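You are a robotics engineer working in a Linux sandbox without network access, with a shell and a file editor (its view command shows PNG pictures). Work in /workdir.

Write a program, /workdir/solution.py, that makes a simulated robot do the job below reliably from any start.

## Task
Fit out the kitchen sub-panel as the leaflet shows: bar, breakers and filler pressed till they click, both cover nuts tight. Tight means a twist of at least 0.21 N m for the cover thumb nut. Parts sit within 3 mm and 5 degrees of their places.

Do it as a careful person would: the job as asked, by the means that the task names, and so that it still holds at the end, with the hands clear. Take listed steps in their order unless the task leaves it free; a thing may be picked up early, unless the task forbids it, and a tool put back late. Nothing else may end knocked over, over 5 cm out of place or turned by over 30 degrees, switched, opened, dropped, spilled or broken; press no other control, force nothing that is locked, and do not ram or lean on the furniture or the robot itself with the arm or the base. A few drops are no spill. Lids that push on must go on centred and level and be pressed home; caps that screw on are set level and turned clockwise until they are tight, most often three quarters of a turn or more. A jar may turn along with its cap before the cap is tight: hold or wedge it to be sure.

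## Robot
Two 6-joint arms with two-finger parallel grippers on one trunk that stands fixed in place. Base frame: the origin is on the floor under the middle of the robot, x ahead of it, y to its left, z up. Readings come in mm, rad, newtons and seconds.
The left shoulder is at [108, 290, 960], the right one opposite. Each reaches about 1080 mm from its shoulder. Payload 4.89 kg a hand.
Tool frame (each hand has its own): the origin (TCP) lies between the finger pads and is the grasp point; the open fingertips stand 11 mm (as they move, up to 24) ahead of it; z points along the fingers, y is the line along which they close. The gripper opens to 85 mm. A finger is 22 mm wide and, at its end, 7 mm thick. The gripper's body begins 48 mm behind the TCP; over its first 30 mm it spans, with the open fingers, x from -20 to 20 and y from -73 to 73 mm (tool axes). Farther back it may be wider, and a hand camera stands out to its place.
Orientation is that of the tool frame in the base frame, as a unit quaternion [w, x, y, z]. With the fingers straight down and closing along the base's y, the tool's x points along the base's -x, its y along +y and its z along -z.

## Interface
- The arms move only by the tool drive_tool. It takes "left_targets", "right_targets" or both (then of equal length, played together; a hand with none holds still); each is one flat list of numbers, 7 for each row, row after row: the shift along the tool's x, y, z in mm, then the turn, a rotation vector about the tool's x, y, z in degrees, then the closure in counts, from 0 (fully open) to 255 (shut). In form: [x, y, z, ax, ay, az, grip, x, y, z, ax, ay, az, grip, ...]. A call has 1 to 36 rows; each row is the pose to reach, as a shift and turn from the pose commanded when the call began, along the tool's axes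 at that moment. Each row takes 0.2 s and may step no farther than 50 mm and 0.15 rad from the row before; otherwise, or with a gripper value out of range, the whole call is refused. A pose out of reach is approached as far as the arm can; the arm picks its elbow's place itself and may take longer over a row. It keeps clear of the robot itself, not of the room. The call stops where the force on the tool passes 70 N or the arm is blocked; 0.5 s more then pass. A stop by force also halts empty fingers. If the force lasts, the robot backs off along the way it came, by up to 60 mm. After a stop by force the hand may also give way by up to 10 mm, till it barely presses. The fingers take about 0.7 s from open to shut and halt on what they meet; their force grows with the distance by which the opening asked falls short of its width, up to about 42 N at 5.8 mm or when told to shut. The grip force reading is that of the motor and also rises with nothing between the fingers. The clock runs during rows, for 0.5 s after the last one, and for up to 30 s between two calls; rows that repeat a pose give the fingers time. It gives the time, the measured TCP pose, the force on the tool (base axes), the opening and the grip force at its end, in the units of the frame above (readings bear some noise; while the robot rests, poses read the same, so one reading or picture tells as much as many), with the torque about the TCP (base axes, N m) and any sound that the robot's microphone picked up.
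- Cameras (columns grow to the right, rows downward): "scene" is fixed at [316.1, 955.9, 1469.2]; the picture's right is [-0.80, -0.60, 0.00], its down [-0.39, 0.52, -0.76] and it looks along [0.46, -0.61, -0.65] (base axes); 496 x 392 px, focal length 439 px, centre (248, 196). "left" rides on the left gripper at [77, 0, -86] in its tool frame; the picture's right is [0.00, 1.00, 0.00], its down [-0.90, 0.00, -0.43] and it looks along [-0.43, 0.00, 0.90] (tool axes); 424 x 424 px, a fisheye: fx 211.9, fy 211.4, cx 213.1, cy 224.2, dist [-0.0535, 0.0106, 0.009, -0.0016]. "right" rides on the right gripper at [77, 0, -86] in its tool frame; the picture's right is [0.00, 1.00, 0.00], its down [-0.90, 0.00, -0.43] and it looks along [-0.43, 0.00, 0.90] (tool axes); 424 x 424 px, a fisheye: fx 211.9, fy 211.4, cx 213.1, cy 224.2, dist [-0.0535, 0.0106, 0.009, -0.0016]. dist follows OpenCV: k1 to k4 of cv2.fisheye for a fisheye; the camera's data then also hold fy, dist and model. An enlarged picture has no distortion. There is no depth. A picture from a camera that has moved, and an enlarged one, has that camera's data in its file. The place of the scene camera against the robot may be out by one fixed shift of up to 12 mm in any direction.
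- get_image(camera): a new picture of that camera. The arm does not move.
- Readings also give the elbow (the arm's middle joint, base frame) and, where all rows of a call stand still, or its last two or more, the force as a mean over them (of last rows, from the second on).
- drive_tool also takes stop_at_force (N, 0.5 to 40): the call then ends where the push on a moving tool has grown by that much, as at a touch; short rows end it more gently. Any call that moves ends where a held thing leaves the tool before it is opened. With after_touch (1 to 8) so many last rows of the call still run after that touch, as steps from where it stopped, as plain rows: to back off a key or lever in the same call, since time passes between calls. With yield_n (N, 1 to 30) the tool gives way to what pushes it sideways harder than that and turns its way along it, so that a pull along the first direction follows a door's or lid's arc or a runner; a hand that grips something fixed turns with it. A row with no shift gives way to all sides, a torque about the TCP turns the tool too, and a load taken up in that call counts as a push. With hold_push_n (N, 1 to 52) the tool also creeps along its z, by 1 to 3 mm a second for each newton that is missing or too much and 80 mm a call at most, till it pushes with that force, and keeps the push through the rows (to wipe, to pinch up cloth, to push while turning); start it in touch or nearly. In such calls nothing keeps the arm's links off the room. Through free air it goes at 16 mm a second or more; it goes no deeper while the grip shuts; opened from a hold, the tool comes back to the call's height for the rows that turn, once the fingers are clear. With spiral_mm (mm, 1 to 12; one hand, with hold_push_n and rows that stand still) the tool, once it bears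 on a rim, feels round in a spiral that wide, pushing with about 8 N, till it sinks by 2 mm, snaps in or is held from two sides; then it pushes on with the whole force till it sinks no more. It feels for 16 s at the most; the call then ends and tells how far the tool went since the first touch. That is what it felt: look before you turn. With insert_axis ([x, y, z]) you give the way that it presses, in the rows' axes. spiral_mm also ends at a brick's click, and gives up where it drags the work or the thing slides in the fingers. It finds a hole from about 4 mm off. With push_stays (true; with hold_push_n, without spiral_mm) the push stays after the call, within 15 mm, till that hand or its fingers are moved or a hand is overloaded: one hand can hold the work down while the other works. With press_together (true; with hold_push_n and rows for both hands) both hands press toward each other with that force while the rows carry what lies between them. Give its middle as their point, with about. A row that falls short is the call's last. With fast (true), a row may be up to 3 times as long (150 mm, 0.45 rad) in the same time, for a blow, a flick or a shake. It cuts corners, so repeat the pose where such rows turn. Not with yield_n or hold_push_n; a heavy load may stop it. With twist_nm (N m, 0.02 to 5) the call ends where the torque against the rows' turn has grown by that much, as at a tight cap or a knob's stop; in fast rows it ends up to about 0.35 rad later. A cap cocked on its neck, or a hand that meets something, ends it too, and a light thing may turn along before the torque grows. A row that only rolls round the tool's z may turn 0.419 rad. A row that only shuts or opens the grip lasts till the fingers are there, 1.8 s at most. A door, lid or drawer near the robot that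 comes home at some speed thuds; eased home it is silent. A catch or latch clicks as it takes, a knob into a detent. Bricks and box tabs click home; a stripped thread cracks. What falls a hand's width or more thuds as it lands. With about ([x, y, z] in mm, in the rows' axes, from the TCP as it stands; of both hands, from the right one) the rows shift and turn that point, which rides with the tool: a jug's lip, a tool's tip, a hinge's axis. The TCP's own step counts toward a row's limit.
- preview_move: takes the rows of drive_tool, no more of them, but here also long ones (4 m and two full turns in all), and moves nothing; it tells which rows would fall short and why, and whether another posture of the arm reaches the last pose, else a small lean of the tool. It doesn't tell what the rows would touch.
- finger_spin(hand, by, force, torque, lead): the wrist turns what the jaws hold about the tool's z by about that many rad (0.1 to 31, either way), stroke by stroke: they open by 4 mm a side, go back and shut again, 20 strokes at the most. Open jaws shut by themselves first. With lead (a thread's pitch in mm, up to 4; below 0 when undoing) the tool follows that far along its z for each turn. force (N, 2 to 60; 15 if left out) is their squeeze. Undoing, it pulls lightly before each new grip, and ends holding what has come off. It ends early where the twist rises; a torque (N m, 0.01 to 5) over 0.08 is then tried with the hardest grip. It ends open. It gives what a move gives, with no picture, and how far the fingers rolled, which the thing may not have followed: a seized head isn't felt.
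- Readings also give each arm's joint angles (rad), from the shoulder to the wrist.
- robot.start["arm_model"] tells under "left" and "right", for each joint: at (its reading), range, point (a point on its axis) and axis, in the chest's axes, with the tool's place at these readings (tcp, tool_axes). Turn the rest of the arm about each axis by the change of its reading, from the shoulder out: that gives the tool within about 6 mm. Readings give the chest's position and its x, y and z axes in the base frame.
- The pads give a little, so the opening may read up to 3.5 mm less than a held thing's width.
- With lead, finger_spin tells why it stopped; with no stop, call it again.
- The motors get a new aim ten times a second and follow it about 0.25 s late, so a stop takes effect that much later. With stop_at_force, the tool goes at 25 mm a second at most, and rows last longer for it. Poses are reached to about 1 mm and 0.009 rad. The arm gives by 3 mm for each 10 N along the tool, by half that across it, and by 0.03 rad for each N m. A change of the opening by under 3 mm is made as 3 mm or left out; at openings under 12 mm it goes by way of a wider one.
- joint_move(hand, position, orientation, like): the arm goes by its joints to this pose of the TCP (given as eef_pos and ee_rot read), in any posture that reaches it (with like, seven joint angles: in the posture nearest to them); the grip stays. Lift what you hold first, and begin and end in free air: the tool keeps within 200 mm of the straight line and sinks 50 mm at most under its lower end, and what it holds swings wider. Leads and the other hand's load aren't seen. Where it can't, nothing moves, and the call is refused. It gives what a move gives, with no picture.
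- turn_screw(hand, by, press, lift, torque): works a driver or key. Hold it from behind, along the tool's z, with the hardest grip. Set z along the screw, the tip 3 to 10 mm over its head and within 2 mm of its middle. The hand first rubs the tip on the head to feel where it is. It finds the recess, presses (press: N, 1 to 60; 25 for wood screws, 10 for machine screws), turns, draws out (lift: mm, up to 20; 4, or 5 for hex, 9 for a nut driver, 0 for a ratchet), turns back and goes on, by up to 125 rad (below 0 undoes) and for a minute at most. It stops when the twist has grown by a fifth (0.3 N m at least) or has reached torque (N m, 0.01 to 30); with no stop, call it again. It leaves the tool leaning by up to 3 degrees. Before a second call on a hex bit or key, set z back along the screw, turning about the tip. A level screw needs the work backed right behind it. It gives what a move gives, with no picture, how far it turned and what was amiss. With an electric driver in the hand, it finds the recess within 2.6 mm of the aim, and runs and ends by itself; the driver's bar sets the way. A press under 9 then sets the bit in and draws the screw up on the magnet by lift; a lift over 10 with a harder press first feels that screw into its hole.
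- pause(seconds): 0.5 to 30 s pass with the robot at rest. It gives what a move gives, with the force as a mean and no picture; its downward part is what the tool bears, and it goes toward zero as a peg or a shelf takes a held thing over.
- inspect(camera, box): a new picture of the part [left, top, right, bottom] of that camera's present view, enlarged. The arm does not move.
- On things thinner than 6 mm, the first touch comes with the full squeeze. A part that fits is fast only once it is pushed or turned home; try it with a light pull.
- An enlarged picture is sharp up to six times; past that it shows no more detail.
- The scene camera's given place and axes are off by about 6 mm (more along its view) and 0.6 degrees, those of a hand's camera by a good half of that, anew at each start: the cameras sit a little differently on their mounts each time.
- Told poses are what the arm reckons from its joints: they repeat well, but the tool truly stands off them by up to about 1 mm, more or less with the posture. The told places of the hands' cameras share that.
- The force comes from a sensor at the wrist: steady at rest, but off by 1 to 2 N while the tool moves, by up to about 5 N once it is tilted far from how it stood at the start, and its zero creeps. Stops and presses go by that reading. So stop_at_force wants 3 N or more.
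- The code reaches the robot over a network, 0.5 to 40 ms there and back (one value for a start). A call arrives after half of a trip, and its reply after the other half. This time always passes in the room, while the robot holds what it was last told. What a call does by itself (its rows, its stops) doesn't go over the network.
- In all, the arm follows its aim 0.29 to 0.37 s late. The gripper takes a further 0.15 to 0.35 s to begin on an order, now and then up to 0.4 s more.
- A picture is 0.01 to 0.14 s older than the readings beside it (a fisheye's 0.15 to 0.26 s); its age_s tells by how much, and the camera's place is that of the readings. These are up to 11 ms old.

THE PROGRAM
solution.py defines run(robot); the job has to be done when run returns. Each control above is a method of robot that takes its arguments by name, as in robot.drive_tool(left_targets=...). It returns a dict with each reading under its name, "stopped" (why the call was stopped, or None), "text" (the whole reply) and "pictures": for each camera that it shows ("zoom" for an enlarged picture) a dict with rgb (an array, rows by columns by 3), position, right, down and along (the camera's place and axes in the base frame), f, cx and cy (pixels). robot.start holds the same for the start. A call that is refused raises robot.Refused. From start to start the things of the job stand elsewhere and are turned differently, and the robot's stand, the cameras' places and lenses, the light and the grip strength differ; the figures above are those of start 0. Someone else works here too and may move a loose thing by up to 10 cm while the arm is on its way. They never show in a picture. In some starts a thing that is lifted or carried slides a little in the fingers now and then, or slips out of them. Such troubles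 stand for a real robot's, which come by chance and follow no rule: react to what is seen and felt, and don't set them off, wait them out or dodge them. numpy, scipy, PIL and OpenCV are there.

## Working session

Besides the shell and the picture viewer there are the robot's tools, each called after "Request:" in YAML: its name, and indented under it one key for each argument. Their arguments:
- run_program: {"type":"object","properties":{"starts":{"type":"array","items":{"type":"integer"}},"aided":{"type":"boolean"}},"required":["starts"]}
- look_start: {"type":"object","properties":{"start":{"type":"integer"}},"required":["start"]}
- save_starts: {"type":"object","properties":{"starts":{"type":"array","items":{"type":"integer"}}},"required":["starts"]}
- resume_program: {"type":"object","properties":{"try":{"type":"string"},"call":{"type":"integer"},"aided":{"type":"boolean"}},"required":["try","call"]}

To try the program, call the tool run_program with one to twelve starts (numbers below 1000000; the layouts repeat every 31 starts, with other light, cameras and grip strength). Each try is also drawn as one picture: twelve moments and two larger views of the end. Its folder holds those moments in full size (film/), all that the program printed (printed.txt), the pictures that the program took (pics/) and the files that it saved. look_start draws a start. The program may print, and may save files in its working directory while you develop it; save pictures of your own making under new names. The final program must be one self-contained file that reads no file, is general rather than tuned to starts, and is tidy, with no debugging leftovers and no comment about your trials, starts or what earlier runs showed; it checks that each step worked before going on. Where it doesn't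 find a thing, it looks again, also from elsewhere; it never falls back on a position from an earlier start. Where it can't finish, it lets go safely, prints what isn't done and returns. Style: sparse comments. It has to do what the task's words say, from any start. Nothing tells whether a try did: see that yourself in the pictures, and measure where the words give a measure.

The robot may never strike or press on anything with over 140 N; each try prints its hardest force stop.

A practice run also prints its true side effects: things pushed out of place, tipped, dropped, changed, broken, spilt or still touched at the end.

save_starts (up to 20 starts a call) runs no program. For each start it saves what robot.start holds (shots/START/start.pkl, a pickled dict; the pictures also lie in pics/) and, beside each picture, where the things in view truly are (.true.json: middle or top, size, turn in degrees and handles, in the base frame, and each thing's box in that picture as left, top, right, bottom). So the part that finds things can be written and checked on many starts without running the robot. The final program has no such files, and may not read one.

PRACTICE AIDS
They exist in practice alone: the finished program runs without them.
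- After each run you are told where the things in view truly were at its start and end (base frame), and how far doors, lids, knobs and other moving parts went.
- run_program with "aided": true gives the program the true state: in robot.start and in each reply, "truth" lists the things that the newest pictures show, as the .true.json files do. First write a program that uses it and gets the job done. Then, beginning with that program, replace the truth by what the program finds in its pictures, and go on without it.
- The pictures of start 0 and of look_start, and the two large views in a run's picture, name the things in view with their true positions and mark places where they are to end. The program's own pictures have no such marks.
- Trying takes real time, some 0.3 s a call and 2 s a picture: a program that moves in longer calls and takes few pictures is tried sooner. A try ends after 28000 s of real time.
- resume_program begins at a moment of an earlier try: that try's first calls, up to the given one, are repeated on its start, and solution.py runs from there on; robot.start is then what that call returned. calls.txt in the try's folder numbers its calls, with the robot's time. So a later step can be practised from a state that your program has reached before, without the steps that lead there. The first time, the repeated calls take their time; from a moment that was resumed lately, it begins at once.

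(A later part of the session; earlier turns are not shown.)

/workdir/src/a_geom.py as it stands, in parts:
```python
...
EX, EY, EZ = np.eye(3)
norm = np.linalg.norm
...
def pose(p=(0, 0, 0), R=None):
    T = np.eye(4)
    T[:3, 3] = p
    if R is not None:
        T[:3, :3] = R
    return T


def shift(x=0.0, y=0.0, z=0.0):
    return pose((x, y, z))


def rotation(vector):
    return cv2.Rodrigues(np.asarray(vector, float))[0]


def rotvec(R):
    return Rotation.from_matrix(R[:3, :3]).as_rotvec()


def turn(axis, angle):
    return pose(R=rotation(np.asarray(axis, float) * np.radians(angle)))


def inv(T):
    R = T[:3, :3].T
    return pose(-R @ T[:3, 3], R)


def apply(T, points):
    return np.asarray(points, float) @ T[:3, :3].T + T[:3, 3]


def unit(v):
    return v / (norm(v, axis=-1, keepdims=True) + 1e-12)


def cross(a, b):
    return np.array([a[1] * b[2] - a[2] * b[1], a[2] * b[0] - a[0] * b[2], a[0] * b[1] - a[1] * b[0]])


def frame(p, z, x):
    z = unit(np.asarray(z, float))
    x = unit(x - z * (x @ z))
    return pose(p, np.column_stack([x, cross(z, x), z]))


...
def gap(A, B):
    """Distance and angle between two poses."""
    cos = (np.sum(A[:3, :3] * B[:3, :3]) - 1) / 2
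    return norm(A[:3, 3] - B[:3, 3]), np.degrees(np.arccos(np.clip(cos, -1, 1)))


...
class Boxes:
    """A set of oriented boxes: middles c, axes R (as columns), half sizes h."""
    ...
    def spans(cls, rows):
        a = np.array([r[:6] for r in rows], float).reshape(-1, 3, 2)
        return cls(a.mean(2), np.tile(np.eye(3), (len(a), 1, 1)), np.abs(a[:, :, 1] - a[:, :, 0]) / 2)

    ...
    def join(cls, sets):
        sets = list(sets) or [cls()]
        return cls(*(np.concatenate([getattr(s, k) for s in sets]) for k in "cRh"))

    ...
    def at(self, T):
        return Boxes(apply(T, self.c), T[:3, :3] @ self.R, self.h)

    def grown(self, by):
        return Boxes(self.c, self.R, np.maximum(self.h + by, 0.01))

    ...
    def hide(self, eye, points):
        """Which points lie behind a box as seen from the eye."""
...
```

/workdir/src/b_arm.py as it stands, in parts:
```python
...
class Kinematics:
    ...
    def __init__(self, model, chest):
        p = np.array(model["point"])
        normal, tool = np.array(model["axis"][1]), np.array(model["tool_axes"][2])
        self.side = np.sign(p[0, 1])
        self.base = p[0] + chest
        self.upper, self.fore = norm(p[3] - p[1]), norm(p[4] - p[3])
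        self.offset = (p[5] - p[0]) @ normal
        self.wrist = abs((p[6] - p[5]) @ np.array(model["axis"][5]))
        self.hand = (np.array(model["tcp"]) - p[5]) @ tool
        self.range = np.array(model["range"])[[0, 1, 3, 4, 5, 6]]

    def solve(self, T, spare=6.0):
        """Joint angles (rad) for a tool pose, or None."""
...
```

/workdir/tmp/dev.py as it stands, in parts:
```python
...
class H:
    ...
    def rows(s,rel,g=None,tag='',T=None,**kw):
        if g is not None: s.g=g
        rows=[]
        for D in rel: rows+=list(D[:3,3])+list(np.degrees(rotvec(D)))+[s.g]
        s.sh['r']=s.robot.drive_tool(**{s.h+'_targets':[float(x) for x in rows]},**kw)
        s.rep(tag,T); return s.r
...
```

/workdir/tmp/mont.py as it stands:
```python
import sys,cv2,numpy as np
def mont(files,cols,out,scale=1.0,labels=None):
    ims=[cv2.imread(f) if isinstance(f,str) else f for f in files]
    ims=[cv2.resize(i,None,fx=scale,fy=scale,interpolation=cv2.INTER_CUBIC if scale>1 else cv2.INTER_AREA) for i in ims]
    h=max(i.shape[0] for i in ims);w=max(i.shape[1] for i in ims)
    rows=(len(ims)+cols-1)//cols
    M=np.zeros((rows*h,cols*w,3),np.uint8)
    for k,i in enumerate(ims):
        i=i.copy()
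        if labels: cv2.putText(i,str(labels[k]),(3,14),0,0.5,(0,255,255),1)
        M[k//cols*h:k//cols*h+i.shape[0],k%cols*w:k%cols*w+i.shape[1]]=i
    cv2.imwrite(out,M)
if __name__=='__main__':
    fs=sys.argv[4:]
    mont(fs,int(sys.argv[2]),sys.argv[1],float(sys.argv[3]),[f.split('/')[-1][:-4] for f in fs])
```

Request:
run_program:
  starts: [0]
  aided: true

```text
start 0: the program ran to its end; ended at 235 s after 164 calls; force stops 0; side effects: none; picture: runs/008_start0/film.png
truly, at the start (base frame, mm): sub-panel box middle [857.0, 359.0, 791.0], turned -90.0 degrees; sub-panel cover middle [812.0, 653.0, 780.0], turned 0.0 degrees; forty amp breaker middle [804.0, 5.0, 788.0], turned -90.0 degrees; ground fault breaker middle [713.0, 171.0, 766.0], turned 26.0 degrees; twenty amp breaker middle [661.0, 272.0, 788.0], turned 0.0 degrees; fifteen amp breaker middle [805.0, 80.0, 788.0], turned -90.0 degrees; ground fault breaker middle [805.0, 160.0, 788.0], turned -90.0 degrees; twenty amp breaker middle [629.0, 178.0, 766.0], turned 180.0 degrees; twenty amp breaker middle [699.0, -17.0, 788.0], turned -90.0 degrees; fifteen amp breaker middle [713.0, 44.0, 766.0], turned 46.0 degrees; neutral bar middle [684.0, 448.0, 760.0], turned -5.0 degrees; cover thumb nut middle [1009.0, 110.0, 762.0], turned 177.0 degrees; filler plate middle [693.0, 521.0, 769.0], turned -90.0 degrees; cover thumb nut middle [909.0, 4.0, 762.0], turned -90.0 degrees; folded orange t-shirt middle [804.0, -231.0, 774.0], turned -89.0 degrees; folded orange t-shirt middle [813.0, -229.0, 754.0], turned -91.0 degrees
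truly, at the end (base frame, mm): sub-panel box middle [857.0, 359.0, 791.0], turned -90.0 degrees; sub-panel cover middle [812.0, 653.0, 780.0], turned 0.0 degrees; forty amp breaker middle [804.0, 5.0, 788.0], turned -90.0 degrees; ground fault breaker middle [713.0, 171.0, 766.0], turned 26.0 degrees; twenty amp breaker middle [661.0, 272.0, 788.0], turned 0.0 degrees; fifteen amp breaker middle [805.0, 80.0, 788.0], turned -90.0 degrees; ground fault breaker middle [805.0, 160.0, 788.0], turned -90.0 degrees; twenty amp breaker middle [629.0, 178.0, 766.0], turned 180.0 degrees; twenty amp breaker middle [699.0, -17.0, 788.0], turned -90.0 degrees; fifteen amp breaker middle [713.0, 44.0, 766.0], turned 46.0 degrees; neutral bar middle [684.0, 448.0, 760.0], turned -5.0 degrees; cover thumb nut middle [1009.0, 110.0, 762.0], turned 177.0 degrees; filler plate middle [693.0, 521.0, 769.0], turned -90.0 degrees; cover thumb nut middle [909.0, 4.0, 762.0], turned -90.0 degrees; folded orange t-shirt middle [804.0, -231.0, 774.0], turned -89.0 degrees; panel layout board middle [899.0, 359.0, 755.0], turned -90.0 degrees
1, 200.7, 1000.9] err [0.1 0.7 0.9] [ 0.    0.11 -0.23] F [0.3, -0.3, 0.2] M [0.03, 0.06, 0.03] w 85.2 0.1  ["left joints allow a turn about the tool's z of: [3.142, -2.793]"]
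l grip t215.7 [600.2, 200.6, 1000.8]  F [0.4, 0.1, 0.2] M [-0.01, 0.06, 0.02] w 85.2 0.0  ["left joints allow a turn about the tool's z of: [3.142, -2.793]"]
l grip t217.1 [600.2, 200.5, 1000.8]  F [0.2, 0.2, -0.1] M [-0.01, 0.03, 0.02] w 65.3 0.0  ["left joints allow a turn about the tool's z of: [3.142, -2.793]"]
l grip t218.5 [600.2, 200.5, 1000.9]  F [0.2, 0.2, 0.4] M [-0.02, 0.03, 0.02] w 45.2 0.0  ["left joints allow a turn about the tool's z of: [3.142, -2.793]"]
l grip t219.7 [600.2, 200.5, 1000.9]  F [0.0, -0.2, 0.0] M [0.04, 0.01, 0.01] w 25.2 0.2  ["left joints allow a turn about the tool's z of: [3.142, -2.793]"]
l grip t220.8 [600.2, 200.5, 1000.9]  F [-0.1, -0.1, 0.1] M [0.01, -0.01, 0.03] w 11.2 0.1  ["left joints allow a turn about the tool's z of: [3.142, -2.793]"]
l grip t222.6 [600.2, 200.5, 1000.9]  F [0.0, -0.1, 0.4] M [0.03, 0.0, 0.02] w 85.2 0.1  ["left joints allow a turn about the tool's z of: [3.142, -2.793]"]
UNREACHABLE [ 600. -100. 1040.]
l go t223.6 [619.9, 179.7, 999.7] err [-0.1 -0.3 -0.3] [0.11 0.23 0.34] F [-0.9, 1.4, 1.5] M [-0.2, -0.13, 0.03] w 85.2 0.1  ["left joints allow a turn about the tool's z of: [3.142, -2.793]"]
l grip t224.4 [619.8, 179.9, 999.8]  F [-0.8, 0.7, 1.5] M [-0.1, -0.1, 0.03] w 85.2 0.1  ["left joints allow a turn about the tool's z of: [3.142, -2.793]"]
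l grip t225.8 [619.8, 179.9, 999.8]  F [-1.0, 1.2, 1.6] M [-0.17, -0.14, 0.02] w 45.2 0.1  ["left joints allow a turn about the tool's z of: [3.142, -2.793]"]
l grip t227.2 [619.8, 180.0, 999.8]  F [-0.9, 1.3, 1.4] M [-0.19, -0.14, 0.02] w 11.2 0.0  ["left joints allow a turn about the tool's z of: [3.142, -2.793]"]
l go t230.5 [619.8, 180.0, 999.8] err [-0.2  0.  -0.2] [-0.08  0.08  0.  ] F [-1.2, 0.9, 0.2] M [-0.12, -0.16, 0.02] w 11.2 0.1  ["left joints allow a turn about the tool's z of: [4.712, -1.222]"]
l grip t232.1 [619.8, 180.0, 999.8]  F [-1.1, 1.3, 0.4] M [-0.17, -0.14, 0.01] w 84.8 0.1  ["left joints allow a turn about the tool's z of: [4.712, -1.222]"]
l grip t233.5 [619.8, 180.0, 999.8]  F [-1.1, 1.0, 0.2] M [-0.12, -0.14, 0.02] w 44.9 0.0  ["left joints allow a turn about the tool's z of: [4.712, -1.222]"]
l grip t234.9 [619.8, 180.0, 999.8]  F [-1.0, 0.9, 0.3] M [-0.11, -0.13, 0.03] w 12.0 0.0  ["left joints allow a turn about the tool's z of: [4.712, -1.222]"]
```

```bash
cd /workdir; d=runs/008_start0; head -8 $d/printed.txt | cut -c1-400; grep -c UNREACH $d/printed.txt; grep -o "err \[[^]]*\] \[[^]]*\]" $d/printed.txt | head -50 | tr -s ' ' | paste - - - ; python3 -c "
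import pickle
V=pickle.load(open('$d/views.pkl','rb'));print([(i,v['tag']) for i,v in enumerate(V)])"
```

```text
[-0.35237358  0.0068893   1.7143286   1.72121791  1.57079633 -0.35437358] [-0.353, 0.002, 0.0, 1.67, 1.67, 1.571, -0.353] [0.46187642 0.336339   1.49472905 1.82927851 1.56990328 0.46387562] [0.463, 0.34, 0.0, 1.442, 1.78, 1.569, 0.463] {'side': np.float64(1.0), 'base': array([ 60., 420., 960.]), 'upper': np.float64(444.74107073667034), 'fore': np.float64(391.9552270349255), 'offset': np.float64(-1
       [-1.65806,  1.95477],
       [ 0.03491,  2.86234],
       [-1.15192,  4.76475],
       [-2.96706,  2.96706],
       [-3.05433,  3.05433]])}
l go t2.8 [858.2, 439.4, 974.7] err [-0.2  0.4  0.2] [ 0.    0.   -0.11] F [-0.4, 0.8, 0.3] M [-0.13, -0.05, 0.01] w 85.2 0.0  ["left joints allow a turn about the tool's z of: [2.793, -3.142]"]
l go t4.6 [777.0, 438.9, 952.2] err [-0.  -0.1 -0.4] [0.2  0.04 0.16] F [-1.2, -0.3, 1.3] M [0.03, -0.07, 0.03] w 85.2 0.0  ["left joints allow a turn about the tool's z of: [2.793, -3.142]"]
3
err [-0.2 0.4 0.2] [ 0. 0. -0.11]	err [-0. -0.1 -0.4] [0.2 0.04 0.16]	err [0.2 0.3 0.3] [-0.07 0.02 -0.09]
err [-0.3 -0.1 -0.2] [-0.17 -0.22 0.07]	err [ 0.4 -0.1 0.3] [ 0.07 0.42 -0. ]	err [-0.9 -0.2 -0.2] [-0.01 -0.28 0. ]
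err [ 0.7 0.3 -0.1] [-0.17 -0.1 0.26]	err [ 0.8 -0.4 0.4] [ 0.49 0.06 -0.04]	err [-1.1 0.4 1.4] [-0.23 0.11 -0. ]
err [ 0.4 0.4 -0.3] [-0.22 0.04 -0.05]	err [ 0.1 -0. 0.6] [-0.07 0.02 -0.09]	err [-0.4 -0.9 -0.2] [ 0.33 -0.06 -0.05]
err [0.3 0.6 1.1] [-0.23 -0.12 0.08]	err [-0.3 0.6 -0.7] [0.11 0.18 0.16]	err [ 0.1 -0.4 -0.2] [-0.01 -0.1 -0.32]
err [-0.1 0.2 -0.3] [0.01 0.08 0.05]	err [-0.9 -0.9 0.7] [-0.11 -0.34 0.34]	err [ 0.2 0.3 -0.5] [ 0.05 0.18 -0.22]
err [ 0.3 -0. -0.4] [-0. 0. 0.]	err [-0.3 0.4 0.4] [-0.16 -0. -0.16]	err [-0.2 -0.1 0.3] [-0.02 0.17 0.21]
err [-0.3 -0.1 -0.1] [ 0.17 -0.15 -0.24]	err [ 0.6 -0.1 -0.2] [-0. 0.11 0.11]	err [ 0.2 0.3 -0.1] [ 0.05 0.18 -0.22]
err [-0.1 -0.4 0.4] [-0.02 -0.28 0.38]	err [0. 0.5 0. ] [-0.23 -0. -0. ]	err [ 0.5 -0.1 -0.5] [ 0.17 -0.07 -0.01]
err [-0.4 -0. 0.5] [ 0.03 0.01 -0.06]	err [-0. 0.3 -0.2] [0. 0.27 0. ]	err [-0.5 -0.7 -0.3] [ 0.11 -0.23 0. ]
err [0.2 0.2 0.3] [-0.11 -0.18 -0.02]	err [ 0.1 0.6 -0.6] [0.31 0.24 0.02]	err [ 0.1 0.1 -0.2] [-0.38 -0.17 -0.07]
err [-0.5 -0.3 0. ] [ 0.21 -0.03 0.2 ]	err [ 0.4 -0.1 -0.6] [ 0.17 0.12 -0.28]	err [-0.1 0.1 0.6] [-0.33 0.02 0.09]
err [-0.4 0. -0.1] [-0.11 0.23 0.11]	err [ 0.4 0. -0.4] [ 0.32 -0.07 -0.4 ]	err [0.7 0.6 0.3] [-0.02 -0.26 0.22]
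err [-1.1 -0.2 -0.4] [ 0.01 -0.08 0.01]	err [-0.1 -0.1 -0.4] [-0.11 0.49 0.03]	err [ 0.4 -0.2 0.7] [ 0.23 -0.23 0. ]
err [17.2 0.1 3.5] [ 0.3 6.94 -0.29]	err [ 0.3 -0.3 0.2] [-0.1 -0.3 -0.27]	err [-0.1 0.6 -0.5] [0.02 0.12 0.4 ]
err [-0.1 -0.3 0.4] [0.14 0.23 0.06]	err [ 0.3 -0.6 0.3] [ 0.03 -0.1 -0.34]	err [8.4 0.2 3.2] [0. 3.9 0. ]
err [ 0.2 -0.1 -0.2] [-0.09 0.06 -0. ]	err [ 0.4 -0.3 0.6] [ 0.11 -0.25 -0.05]	
[(0, 'box'), (1, 'stud'), (2, 'stab'), (3, 'box'), (4, 'stud'), (5, 'stab'), (6, 'box'), (7, 'stud'), (8, 'stab'), (9, 'box'), (10, 'stud'), (11, 'stab'), (12, 'box'), (13, 'stud'), (14, 'stab'), (15, 'box'), (16, 'stud'), (17, 'stab'), (18, 'box'), (19, 'stud'), (20, 'stab'), (21, 'box'), (22, 'stud'), (23, 'stab'), (24, 'box'), (25, 'stud'), (26, 'stab'), (27, 'box'), (28, 'stud'), (29, 'stab'), (30, 'box'), (31, 'stud'), (32, 'stab'), (33, 'box'), (34, 'stud'), (35, 'stab'), (36, 'box'), (37, 'stud'), (38, 'stab'), (39, 'box'), (40, 'stud'), (41, 'stab'), (42, 'cover'), (43, 'cover'), (44, 'cover'), (45, 'cover'), (46, 'cover'), (47, 'cover'), (48, 'cover'), (49, 'cover'), (50, 'cover'), (51, 'cover'), (52, 'cover'), (53, 'cover'), (54, 'cover'), (55, 'cover'), (56, 'cover'), (57, 'cover'), (58, 'cover'), (59, 'cover'), (60, 'cover'), (61, 'cover'), (62, 'barfil'), (63, 'barfil'), (64, 'barfil'), (65, 'barfil'), (66, 'barfil'), (67, 'barfil'), (68, 'blocks'), (69, 'blocks'), (70, 'blocks'), (71, 'blocks'), (72, 'blocks'), (73, 'blocks'), (74, 'brk'), (75, 'brk'), (76, 'brk'), (77, 'brk'), (78, 'brk'), (79, 'brk2'), (80, 'brk2'), (81, 'brk2'), (82, 'brk2'), (83, 'brk2'), (84, 'nut'), (85, 'nut'), (86, 'nut'), (87, 'nut'), (88, 'fingers'), (89, 'fingers'), (90, 'fingers'), (91, 'fingers'), (92, 'fingers'), (93, 'other'), (94, 'other'), (95, 'other'), (96, 'other'),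 (97, 'other'), (98, 'other')]
```

```bash
cd /workdir; python3 - <<'E'
import re
s=open('src/b_arm.py').read()
s=s.replace("self.upper, self.fore = norm(p[3] - p[1]), norm(p[4] - p[3])","self.upper, self.fore = norm(cross(p[3] - p[1], normal)), norm(cross(p[4] - p[3], normal))")
open('src/b_arm.py','w').write(s)
E
cat > tmp/calib.py <<'E'
import sys;sys.path.insert(0,'/workdir/tmp')
from dev import *
from scipy.optimize import least_squares
V=pickle.load(open('/workdir/runs/008_start0/views.pkl','rb'))[:88]
for v in V:
    R=np.column_stack([v['right'],v['down'],v['along']]);u,_,w=np.linalg.svd(R);v['C']=pose(v['position'],u@w)
# views that share a pose share a correction
grp=[];
for i,v in enumerate(V):
    grp.append(grp[-1] if i and gap(V[i-1]['C'],v['C'])[0]<1 else (grp[-1]+1 if i else 0))
sift=cv2.SIFT_create(contrastThreshold=0.02)
F=[sift.detectAndCompute(cv2.cvtColor(v['rgb'],cv2.COLOR_RGB2GRAY),None) for v in V]
M=[]
for i in range(len(V)):
  for j in range(i):
    if grp[i]==grp[j] or F[i][1] is None or F[j][1] is None or len(F[j][1])<3: continue
    if gap(V[i]['C'],V[j]['C'])[0]<30: continue
    for m,n in cv2.BFMatcher().knnMatch(F[i][1],F[j][1],k=2):
        if m.distance<.6*n.distance:
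            r=[]
            for k,kp in ((i,F[i][0][m.queryIdx]),(j,F[j][0][m.trainIdx])):
                r+= [(kp.pt[0]-.25+.5-V[k]['cx'])/V[k]['f'],(kp.pt[1]-.25+.5-V[k]['cy'])/V[k]['f'],1]
            M.append([i,j]+r)
M=np.array(M);I,J=M[:,0].astype(int),M[:,1].astype(int);G=max(grp)+1
def cams(x):
    D=pose(x[:3],rotation(x[3:6]/300))
    out=[]
    for v,g in zip(V,grp):
        e=x[8+6*g:14+6*g] if len(x)>8 else np.zeros(6)
        out.append(v['C']@D@pose(e[:3],rotation(e[3:]/300)))
    return np.array(out)
fs=np.array([v['f'] for v in V])
def res(x,sel):
    C=cams(x);i,j=I[sel],J[sel]
    ra=M[sel,2:5].copy();rb=M[sel,5:8].copy()
    ra[:,:2]=(ra[:,:2]+x[6]/fs[i,None])*(1+x[7]/300);rb[:,:2]=(rb[:,:2]+x[6]/fs[j,None])*(1+x[7]/300)
    a=unit((C[i,:3,:3]@ra[:,:,None])[:,:,0]);b=unit((C[j,:3,:3]@rb[:,:,None])[:,:,0])
    d=((C[i,:3,3]-C[j,:3,3])*unit(np.cross(a,b))).sum(1)
    return np.concatenate([d/.25,x[:6]/5,x[6:8]/3,x[8:]/.4])
x=np.zeros(8);sel=np.abs(res(x,np.ones(len(M),bool))[:len(M)])<60
print(len(M),sel.sum())
r=least_squares(res,x,args=(sel,),loss='cauchy',f_scale=3);x=r.x;e=res(x,np.ones(len(M),bool))[:len(M)]*.25
print(x.round(2),np.median(np.abs(e[sel])))
sel=np.abs(e)<2
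r=least_squares(res,np.r_[x,np.zeros(6*G)],args=(sel,),loss='soft_l1',f_scale=1);x=r.x;e=res(x,sel)[:sel.sum()]*.25
print(x[:8].round(2),np.median(np.abs(e)),x[8:].reshape(-1,6).std(0))
for v,C in zip(V,cams(x)): v['Cc']=C
pickle.dump(V,open('/workdir/tmp/cal0.pkl','wb'))
E
time python3 tmp/calib.py
```

```text
49332 24530
[-1.97  2.63 -0.17  1.74 -0.68 -1.06 -0.16  0.66] 0.24916777300862325
[-1.76  2.67  0.64  1.53 -0.69 -1.76 -0.17  1.11] 0.09697272614584485 [0.62309916 0.93340203 0.55082228 0.87895043 0.7105475  0.48998122]
real	1m52.918s
user	2m8.662s
sys	0m5.378s
```

```bash
cd /workdir; cat > tmp/ortho.py <<'E'
import sys;sys.path.insert(0,'/workdir/tmp')
from dev import *
V=pickle.load(open('/workdir/tmp/cal0.pkl','rb'))
def proj(v,P):
    q=apply(inv(v['Cc']),P);k=1/(1+1.11/300)
    return np.stack([v['cx']+v['f']*q[...,0]/q[...,2]*k-.33,v['cy']+v['f']*q[...,1]/q[...,2]*k-.33],-1)
def ray(v,u):
    k=(1+1.11/300)
    return v['Cc'][:3,:3]@unit(np.array([(u[0]+.33-v['cx'])/v['f']*k,(u[1]+.33-v['cy'])/v['f']*k,1]))
def ortho(ids,O,a,b,ra,rb,s=4,gain=1.0,grid=10):
    A=np.arange(ra[0],ra[1],1/s);B=np.arange(rb[0],rb[1],1/s)
    P=np.array(O)+A[None,:,None]*np.array(a)+B[:,None,None]*np.array(b)
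    acc=0;n=0
    for i in ids:
        u=proj(V[i],P).astype(np.float32)
        m=((u>0)&(u<423)).all(-1)[...,None]
        acc=acc+cv2.remap(V[i]['rgb'],u[...,0],u[...,1],cv2.INTER_CUBIC)*m.astype(float);n=n+m
    im=np.ascontiguousarray((255*(np.clip(acc/np.maximum(n,1)/255*gain,0,1))**.7).astype(np.uint8)[:,:,::-1])
    for t in range(int(np.ceil(ra[0]/grid))*grid,int(ra[1]),grid):
        x=int((t-ra[0])*s);cv2.line(im,(x,0),(x,8),(0,255,255));cv2.putText(im,str(t),(x-10,20),0,.35,(0,255,255))
        for w in range(int(np.ceil(rb[0]/grid))*grid,int(rb[1]),grid): im[int((w-rb[0])*s),x]=(0,255,255)
    for t in range(int(np.ceil(rb[0]/grid))*grid,int(rb[1]),grid):
        y=int((t-rb[0])*s);cv2.line(im,(0,y),(8,y),(0,255,255));cv2.putText(im,str(t),(10,y+4),0,.35,(0,255,255))
    return im
def tri(obs):
    A=np.zeros((3,3));b=np.zeros(3)
    for i,u in obs:
        d=ray(V[i],u);M=np.eye(3)-np.outer(d,d);A+=M;b+=M@V[i]['Cc'][:3,3]
    return np.linalg.solve(A,b)
E
python3 - <<'E'
import sys;sys.path.insert(0,'/workdir/tmp')
from ortho import *
from mont import mont
mont([np.ascontiguousarray((255*(V[i]['rgb']/255.)**.6).astype(np.uint8)[:,:,::-1]) for i in (0,3,6,9,2,5,8,11,1,4,7,10)],4,'tmp/m.png',1.0,[0,3,6,9,2,5,8,11,1,4,7,10])
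E
```

```text
(no output)
```

View /workdir/tmp/m.png

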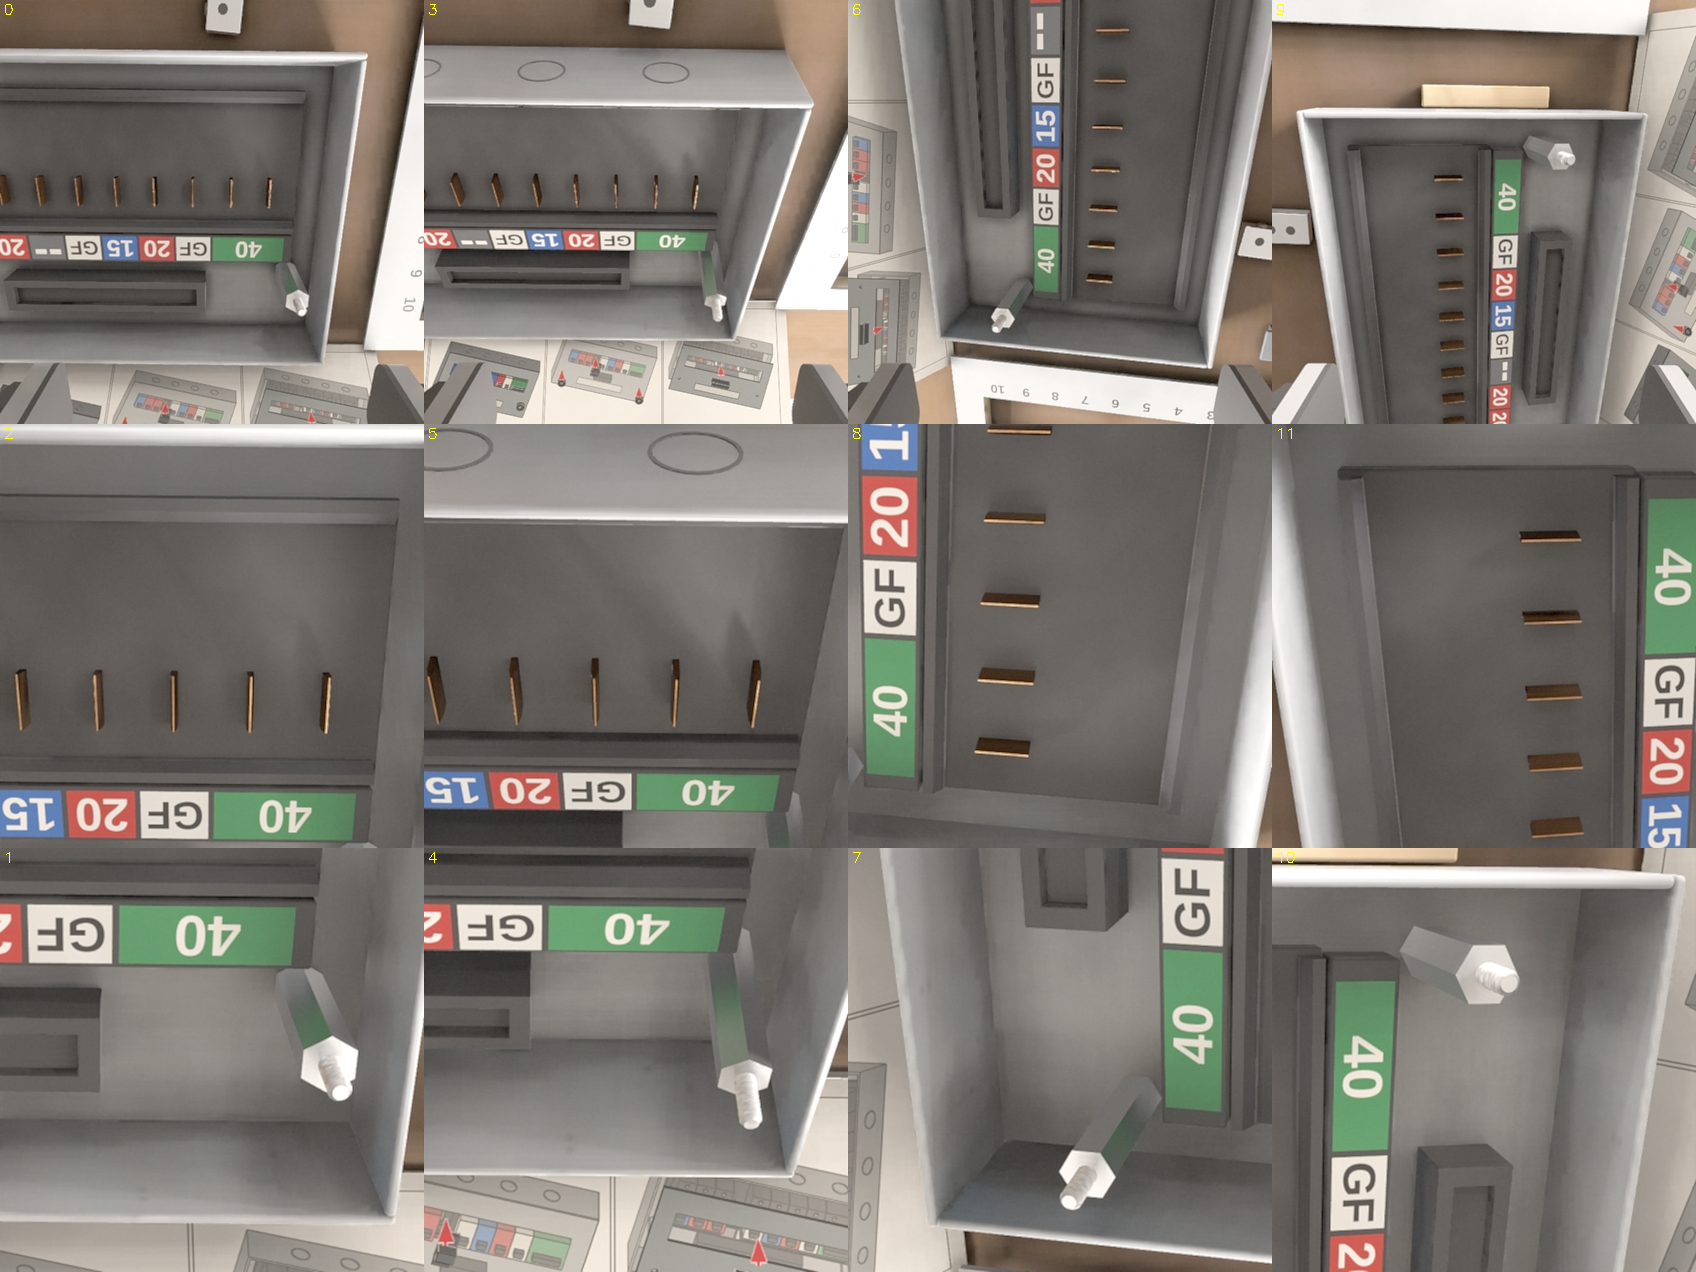

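```bash
cd /workdir; python3 - <<'E'
import sys;sys.path.insert(0,'/workdir/tmp')
from ortho import *
from mont import mont
O=np.array([857,359,754])
def t(n,*o): print(n,(tri(list(zip(o[::2],o[1::2])))-O).round(1))
t('stud',1,(341,243),4,(326,275),7,(224,353),10,(238,135))
t('hex',1,(330,217),4,(321,229),7,(239,326),10,(216,126))
t('l40 far out',1,(291,118),4,(293,104),7,(316,260),10,(124,134))
t('l40 near out',1,(296,60),4,(302,60),7,(374,263),10,(64,133))
t('l40 far in',1,(120,115),4,(123,101),7,(314,103),10,(114,303))
t('holder far',1,(99,243),4,(105,200),7,(178,79),10,(239,318))
t('holder near',1,(100,161),4,(106,147),7,(263,82),10,(160,317))
t('pocket near',1,(78,187),7,(243,59),10,(182,339))
t('pocket far',1,(78,224),7,(194,58),10,(222,340))
t('stab far',2,(326,308),8,(127,328),11,(309,117))
t('stab near',2,(329,253),8,(180,332),11,(249,116))
t('rim far',1,(395,373),4,(371,327),7,(82,376),10,(412,27))
t('rim near',0,(367,55),3,(389,103),6,(365,368),9,(26,112))
t('front rail',2,(398,77),8,(326,389),11,(67,47))
t('back rail',2,(374,349),8,(74,369),11,(364,51))
g=lambda i:np.ascontiguousarray((255*(V[i]['rgb']/255.)**.75).astype(np.uint8)[:,:,::-1])
ids=[42,46,43,45,63,65,66,67,80,81,84,85]
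mont([g(i) for i in ids],4,'tmp/m.png',1.0,ids)
E
```

```text
stud [ 45.7 131.9  74.2]
hex [ 46.2 132.1  58.2]
l40 far out [ 31.9 126.   23.6]
l40 near out [ 14.8 126.2  23.5]
l40 far in [31.1 77.5 24. ]
holder far [69.5 71.9 27.8]
holder near [44.8 72.4 27.2]
pocket near [51.4 65.8 27.4]
pocket far [63.9 65.6 28.6]
stab far [ -6.2 114.5  24.7]
stab near [-24.  114.8  23.7]
rim far [ 95.3 154.7  56.8]
rim near [-92.5 155.   58.9]
front rail [-75.  134.2  17.4]
back rail [ 11.1 133.   19.5]
```

View /workdir/tmp/m.png

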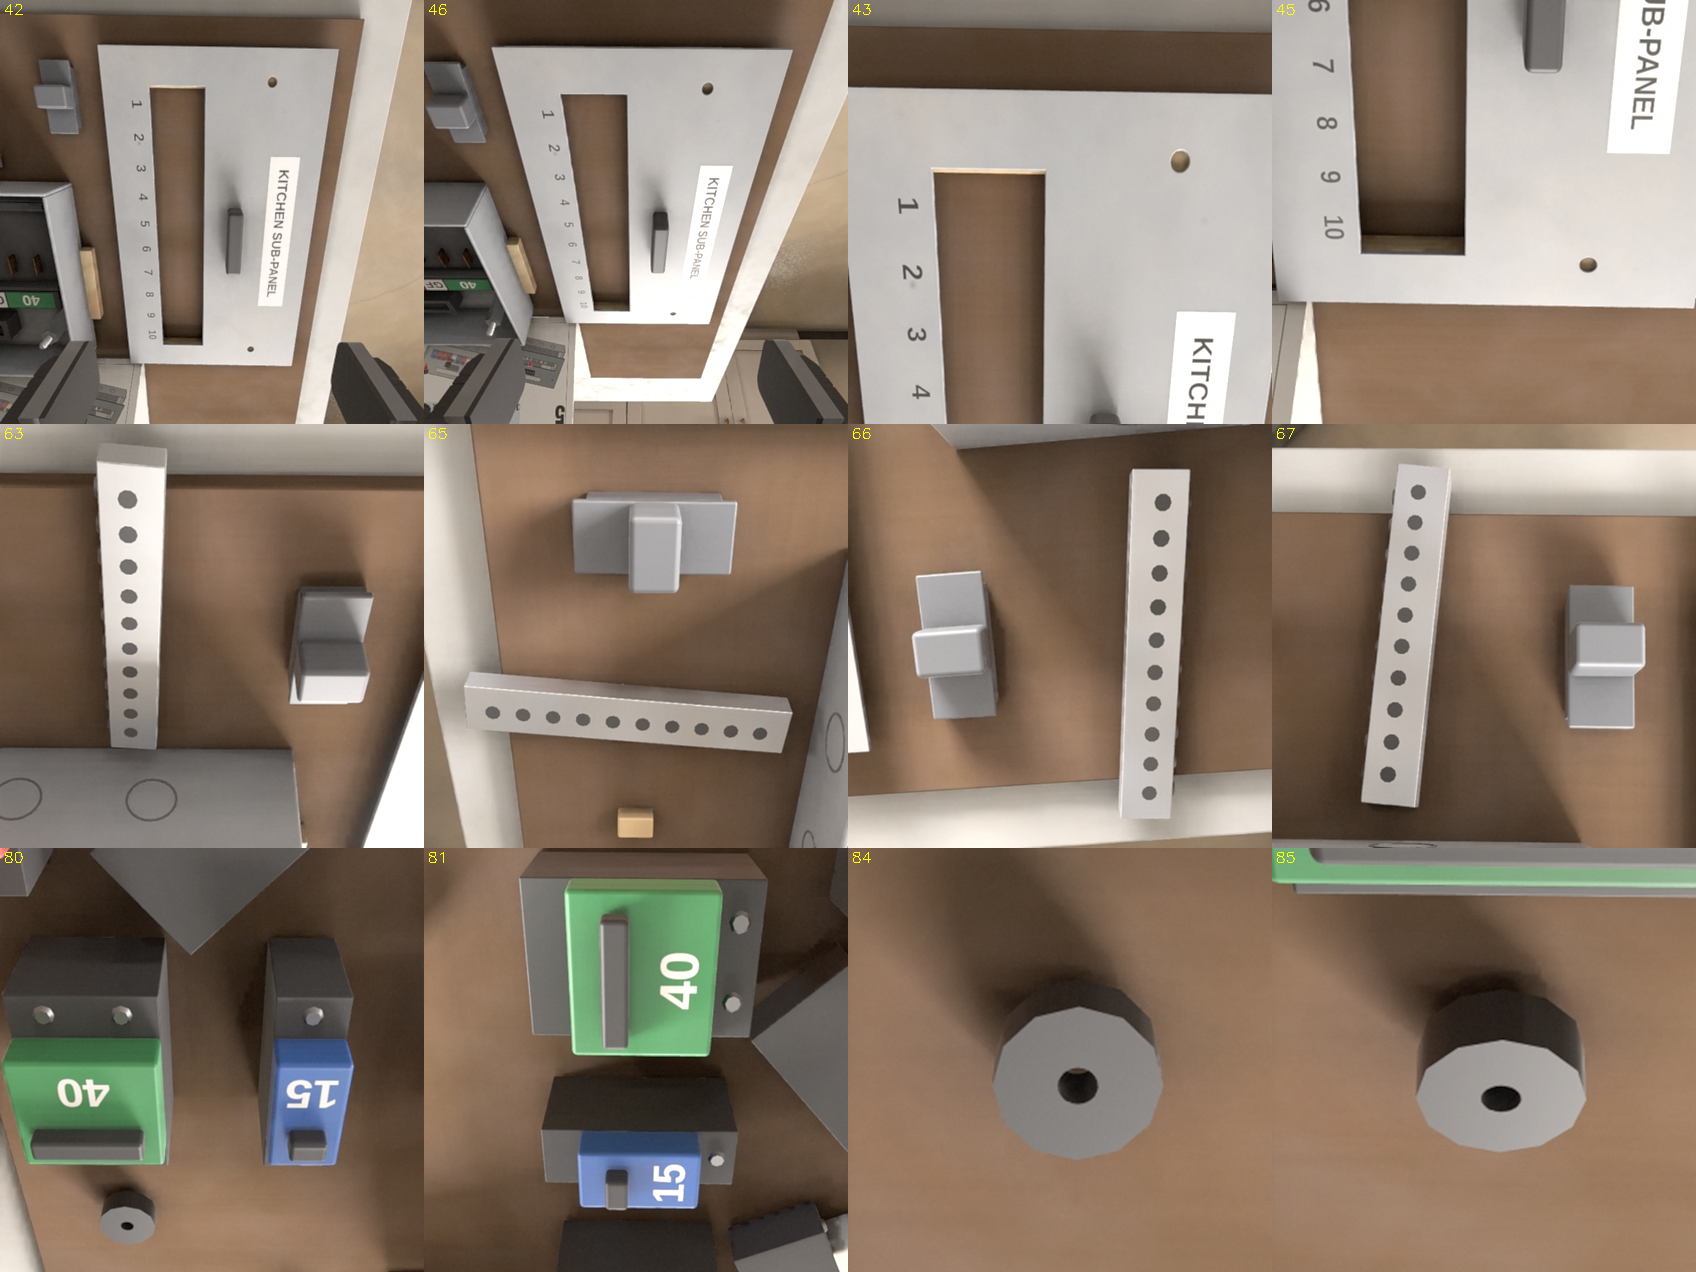

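```bash
cd /workdir; cat > src/c_shape.py <<'E'
from b_arm import *  #DEV
# ---------------------------------------------------------------- shapes

class Edges:
    """Short pieces of a shape's edges: middle p, half span t, and the normals n, m of the faces that meet there."""

    def __init__(self):
        self.rows = []

    def line(self, a, b, n, m=None, rim=False, piece=7.0):
        a, b = np.asarray(a, float), np.asarray(b, float)
        count = max(1, round(norm(b - a) / piece))
        for i in range(count):
            t = (b - a) / count
            self.rows.append((a + t * (i + 0.5), t / 2, n, n if m is None else m, np.full(3, float(rim))))
        return self

    def patch(self, x0, x1, y0, y1, z, piece=7.0):
        corners = [(x0, y0, z), (x1, y0, z), (x1, y1, z), (x0, y1, z)]
        for i in range(4):
            self.line(corners[i - 1], corners[i], EZ, piece=piece)
        return self

    def block(self, *span, foot=True, piece=7.0):
        s = np.reshape(span[:6], (3, 2))
        for k, i, j in itertools.product(range(3), range(2), range(2)):
            u, v = (k + 1) % 3, (k + 2) % 3
            a, b = np.zeros((2, 3))
            a[[k, u, v]], b[[k, u, v]] = (s[k, 0], s[u, i], s[v, j]), (s[k, 1], s[u, i], s[v, j])
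            n, m = np.eye(3)[u] * (2 * i - 1), np.eye(3)[v] * (2 * j - 1)
            if foot or min(n[2], m[2]) >= 0:
                self.line(a, b, n, m, piece=piece)
        return self

    def ring(self, centre, axis, radius, count=8, wall=False):
        T = frame(centre, axis, EX if abs(axis[0]) < 0.5 else EY)
        for a in np.arange(count) * 2 * np.pi / count:
            out = T[:3, :2] @ (np.cos(a), np.sin(a))
            self.rows.append((centre + out * radius, cross(axis, out) * radius * min(np.pi / count, 0.25), axis,
                              out if wall else axis, np.zeros(3)))
        return self

    def drum(self, x, y, z0, z1, radius, count=24, foot=True):
        self.ring(np.array([x, y, z1]), EZ, radius, count, wall=True)
        if foot:
            self.ring(np.array([x, y, z0]), -EZ, radius, count, wall=True)
        for a in np.arange(24) * 15.0:
            out, n, m = (turn(EZ, a + d)[:3, 0] for d in (0, -7.5, 7.5))
            self.line((x, y, z0) + out * radius, (x, y, z1) + out * radius, n, m, rim=True, piece=4)
        return self

    def done(self):
        self.p, self.t, self.n, self.m, rim = np.array(self.rows, float).transpose(1, 0, 2)
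        self.rim = rim[:, 0] > 0
        return self


E
cat > src/e_view.py <<'E'
from c_shape import *  #DEV
# ---------------------------------------------------------------- pictures

class View:
    """An enlarged picture of a hand camera. mount is that camera's correction, shared by all its views."""

    def __init__(self, picture, mount, screen=None):
        u, _, w = np.linalg.svd(np.column_stack([picture[k] for k in ("right", "down", "along")]))
        self.told = pose(picture["position"], u @ w)
        self.mount = mount
        self.f, self.centre = picture["f"], np.array([picture["cx"], picture["cy"]]) - 0.5
        self.image = cv2.GaussianBlur(np.asarray(picture["rgb"], np.float32), (0, 0), 0.7)
        self.size = np.array(self.image.shape[1::-1])
        self.screen = Boxes() if screen is None else screen

    @property
    def T(self):
        return self.told @ self.mount

    def project(self, points):
        q = apply(inv(self.T), points)
        depth = np.maximum(q[..., 2], 1e-3)
        return self.centre + self.f * q[..., :2] / depth[..., None], depth

    def inside(self, uv, border=2):
        return (uv[..., 0] > border) & (uv[..., 1] > border) & \
            (uv[..., 0] < self.size[0] - 1 - border) & (uv[..., 1] < self.size[1] - 1 - border)

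    def rays(self, uv):
        d = (np.asarray(uv, float) - self.centre) / self.f
        return unit(np.concatenate([d, np.ones(d.shape[:-1] + (1,))], -1)) @ self.T[:3, :3].T

    def sample(self, image, uv):
        flat = uv.reshape(len(uv), -1, 2).astype(np.float32)
        got = cv2.remap(image, flat, None, cv2.INTER_LINEAR, borderMode=cv2.BORDER_REPLICATE)
        return got.reshape(uv.shape[:-1] + image.shape[2:])

    def visible(self, edges, solid, T, screen):
        eye = apply(inv(T), self.T[:3, 3])
        to_eye = unit(eye - edges.p)
        a, b = (to_eye * edges.n).sum(1), (to_eye * edges.m).sum(1)
        facing = np.where(edges.rim, a * b < 0, np.maximum(a, b) > 0.12)
        facing &= np.abs((to_eye * unit(edges.t)).sum(1)) < 0.95
        i = np.nonzero(facing & self.inside(self.project(apply(T, edges.p))[0], 5))[0]
        near = edges.p[i] + 1.2 * to_eye[i]
        i = i[~solid.grown(-0.3).hide(eye, near)]
        return i[~(self.screen + screen).hide(self.T[:3, 3], apply(T, edges.p[i]))]

    def match(self, edges, i, T, reach):
        """Finds the picture's edge next to each piece.

        Returns the pieces' places, the normals of the planes through the eye and the edges found,
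        the distances to those planes and weights (0 where no edge was found).
        """
        X, span = apply(T, edges.p[i]), edges.t[i] @ T[:3, :3].T
        (uv, depth), (end, _) = self.project(X), self.project(X + span)
        along = end - uv
        across = unit(along)[:, ::-1] * (1, -1)
        scale = self.f / depth
        step = np.clip(reach * scale / 8, 0.5, 1.5)
        offsets = np.arange(-11, 12) * step[:, None]
        grid = (uv[:, None, None] + offsets[:, :, None, None] * across[:, None, None]
                + np.linspace(-0.75, 0.75, 5)[:, None] * along[:, None, None])
        profile = self.sample(self.image, grid).mean(2)
        slope = (profile[:, 2:] - profile[:, :-2]) / (2 * step[:, None, None])
        level = profile[:, 1:-1].mean(2) + 25
        hue = slope - profile[:, 1:-1] * (slope.mean(2) / level)[..., None]
        strength = np.sqrt((slope ** 2).mean(2) + 3 * (hue ** 2).mean(2))
        a, b, c = strength[:, :-2], strength[:, 1:-1], strength[:, 2:]
        peak = (b >= a) & (b > c) & (b / level[:, 1:-1] > 0.012) & (b > 0.9)
        place = offsets[:, 2:-2] + step[:, None] * 0.5 * (a - c) / np.minimum(a - 2 * b + c, -1e-6)
        sure = np.minimum(b / level[:, 1:-1] / 0.06, 1)
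        sigma = np.maximum(reach * scale, 2.0)[:, None] * 0.6
        merit = np.where(peak, (sure + 0.15 * b / (b.max(1, keepdims=True) + 1e-6))
                         * np.exp(-0.5 * (place / sigma) ** 2), 0)
        k = (np.arange(len(i)), merit.argmax(1))
        found = uv + np.where(merit[k] > 0, place[k], 0)[:, None] * across
        plane = unit(np.cross(self.rays(found), self.rays(found + unit(along))))
        weight = np.where(merit[k] > 0.01, sure[k], 0) * np.clip(norm(along, axis=1) / 3, 0.3, 1)
        return X, plane, ((X - self.T[:3, 3]) * plane).sum(1), weight


def nudge(T, step, centre):
    """The pose shifted by step[:3] and turned by step[3:] (rad) about a centre."""
    R = rotation(step[3:])
    return pose(centre + step[:3] + R @ (T[:3, 3] - centre), R @ T[:3, :3])


E
cat > tmp/dims.py <<'E'
import sys;sys.path.insert(0,'/workdir/tmp')
from dev import *
from e_view import *
from mont import mont
def fitdims(items,views,P0,free_view=.4,sched=(3,2,2,1.2,1.2,.8,.8,.8),verbose=True,fixpose=(),mountfree=True):
    """items: list of [builder(P)->(edges,solid), T, view ids]"""
    keys=[k for k in P0 if not k.startswith('_')];P=dict(P0)
    grp={};gs=[]
    for i in sorted({i for it in items for i in it[2]}):
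        if not gs or gap(gs[-1],views[i].told)[0]>1: gs.append(views[i].told.copy())
        grp[i]=len(gs)-1
    nk,ni,ng=len(keys),len(items),len(gs);N=nk+6*ni+6+6*ng
    acc=np.zeros(N)
    for reach in sched:
        Hs=np.zeros((N,N));g=np.zeros(N);allr=[]
        for n,(build,T,ids) in enumerate(items):
            E,S=build(P);dP=[]
            for k in keys:
                Q=dict(P);Q[k]+=1e-3;E2=build(Q)[0]
                dP.append((E2.p-E.p)/1e-3 if E2.p.shape==E.p.shape else 0*E.p)
            dP=np.array(dP)@T[:3,:3].T
            scr=Boxes.join([b(P)[1].at(t).grown(-.3) for m,(b,t,_) in enumerate(items) if m!=n])
            for vi in ids:
                v=views[vi];i=v.visible(E,S,T,scr)
                if len(i)<3: continue
                X,m,r,w=v.match(E,i,T,reach)
                J=np.zeros((len(i),N));J[:,:nk]=np.einsum('kij,ij->ik',dP[:,i],m)
                J[:,nk+6*n:nk+6*n+6]=np.c_[m,np.cross(X-T[:3,3],m)]
                C=v.T;Jc=-np.c_[m@C[:3,:3],np.cross(X-C[:3,3],m)@C[:3,:3]]
                J[:,nk+6*ni:nk+6*ni+6]=Jc;o=nk+6*ni+6+6*grp[vi];J[:,o:o+6]=Jc
                allr+=list(r[w>0]);w=w/(1+(r/(reach*.3))**2)**2/.5**2
                Hs+=J.T@(J*w[:,None]);g+=J.T@(w*r)
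        sig=np.r_[np.full(nk,3.),np.concatenate([[5,5,5,.1,.1,.1] if n not in fixpose else [1e-3]*3+[1e-5]*3 for n in range(ni)]),np.array([3,3,3,.01,.01,.01])*(1 if mountfree else 1e-4),np.tile([free_view]*3+[free_view/300]*3,ng)]
        pri=acc.copy();pri[:nk+6*ni]=0
        st=-np.linalg.solve(Hs+np.diag(sig**-2),g+pri/sig**2);acc+=st
        for k,s in zip(keys,st): P[k]+=s
        for n,it in enumerate(items): it[1]=nudge(it[1],st[nk+6*n:nk+6*n+6],it[1][:3,3])
        s=st[nk+6*ni:];M=views[items[0][2][0]].mount;M[:]=M@pose(s[:3],rotation(s[3:6]))
        for vi,gi in grp.items():
            e=s[6+6*gi:12+6*gi];views[vi].told=views[vi].told@pose(e[:3],rotation(e[3:]))
    sd=np.sqrt(np.diag(np.linalg.inv(Hs+np.diag(sig**-2))))
    if verbose:
        print('med|r| %.3f n %d'%(np.median(np.abs(allr)),len(allr)),'mount',M[:3,3].round(2),np.degrees(rotvec(M)).round(3),'view sd',acc[nk+6*ni+6:].reshape(-1,6).std(0)*[1,1,1,57,57,57])
        print(' '.join('%s=%.2f%s'%(k,P[k],'?' if s>.3 else '') for k,s in zip(keys,sd)))
        for it in items: print(it[1][:3,3].round(2),np.degrees(rotvec(it[1])).round(2))
    return P
def draw(v,things,scale=2,gamma=.7):
    im=cv2.resize((255*(np.clip(v.image,0,255)/255)**gamma).astype(np.uint8)[:,:,::-1],None,fx=scale,fy=scale,interpolation=cv2.INTER_CUBIC)
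    for E,S,T in things:
        i=v.visible(E,S,T,Boxes())
        for s in (-.4,.4):
          for u in v.project(apply(T,E.p[i]+s*E.t[i]))[0]:
            cv2.circle(im,tuple(((u+.5)*scale*16-8).astype(int)),12,(0,255,255),-1,cv2.LINE_AA,4)
    return im
if __name__=='__main__':
  V=pickle.load(open('/workdir/tmp/cal0.pkl','rb'))
  mount=pose([-1.76,2.67,.64],rotation(np.array([1.53,-.69,-1.76])/300))
  views=[View(v,mount) for v in V]
  def box(P):
    E=Edges()
    a,b,h=P['bx'],P['by'],P['bh']
    E.block(-a,a,-b,b,0,h,piece=14)
    pit=P['pit']
    for k0,k1 in [(0,2)]+[(k,k+1) for k in range(2,10)]:
        if k0!=6: E.patch(P['l0'],P['l1'],(5-k1)*pit+P['lg']+P['ly'],(5-k0)*pit-P['lg']+P['ly'],P['lz'])
    for s in (-1,1):
        E.drum(P['sx'],s*P['sy'],P['sz0'],P['sz1'],P['sr'],8,foot=False)
    E.block(P['h0'],P['h1'],-P['hy'],P['hy'],3,P['hz'],foot=False,piece=12).patch(P['p0'],P['p1'],-P['py'],P['py'],P['hz'],piece=12)
    for k in range(10):
        y=(4.5-k)*pit;E.block(P['t0'],P['t1'],y-P['tw'],y+P['tw'],P['_tz0'],P['tz'],foot=False,piece=9)
    S=Boxes.spans([(-95,-93,-155,155,0,58),(93,95,-155,155,0,58),(-95,95,153,155,0,58),(-95,95,-155,-153,0,58),(45,70,-72,72,0,27),(-95,95,-155,155,0,2)]+[(39,53,s*132-7,s*132+7,0,58) for s in(-1,1)])
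    return E.done(),S
  P=dict(bx=95,by=155,bh=58,pit=25.4,l0=14.8,l1=31.5,lg=.7,ly=0,lz=23.6,sx=46,sy=132,sz0=60,sz1=74,sr=3,h0=45,h1=70,hy=72,hz=27.5,p0=51,p1=64,py=66,t0=-24,t1=-6,tw=.8,tz=24,_tz0=12)
  items=[[box,shift(857,359,754),list(range(42))]]
  P=fitdims(items,views,P)
  pickle.dump((mount,items[0][1],P),open('/workdir/tmp/fit0.pkl','wb'))
  mont([draw(views[i],[box(P)+(items[0][1],)]) for i in (3,4,8,10)],2,'/workdir/tmp/m.png')
E
time python3 tmp/dims.py
```

```text
med|r| 0.151 n 5506 mount [-1.85  2.24  0.83] [ 0.288 -0.157 -0.213] view sd [0.07238259 0.10369455 0.13577105 0.02090565 0.01393233 0.02369666]
bx=94.21 by=154.42 bh=59.70? pit=25.37 l0=13.84 l1=31.03 lg=0.31 ly=-0.49 lz=24.72? sx=44.93 sy=131.72 sz0=61.28? sz1=74.44? sr=2.98 h0=45.98 h1=69.56 hy=71.97 hz=28.86? p0=51.14 p1=64.35 py=65.81 t0=-24.77 t1=-6.62 tw=0.28 tz=25.22?
[857.85 359.63 751.46] [ 0.08 -0.07 -0.42]
real	0m4.751s
user	0m6.167s
sys	0m0.404s
```

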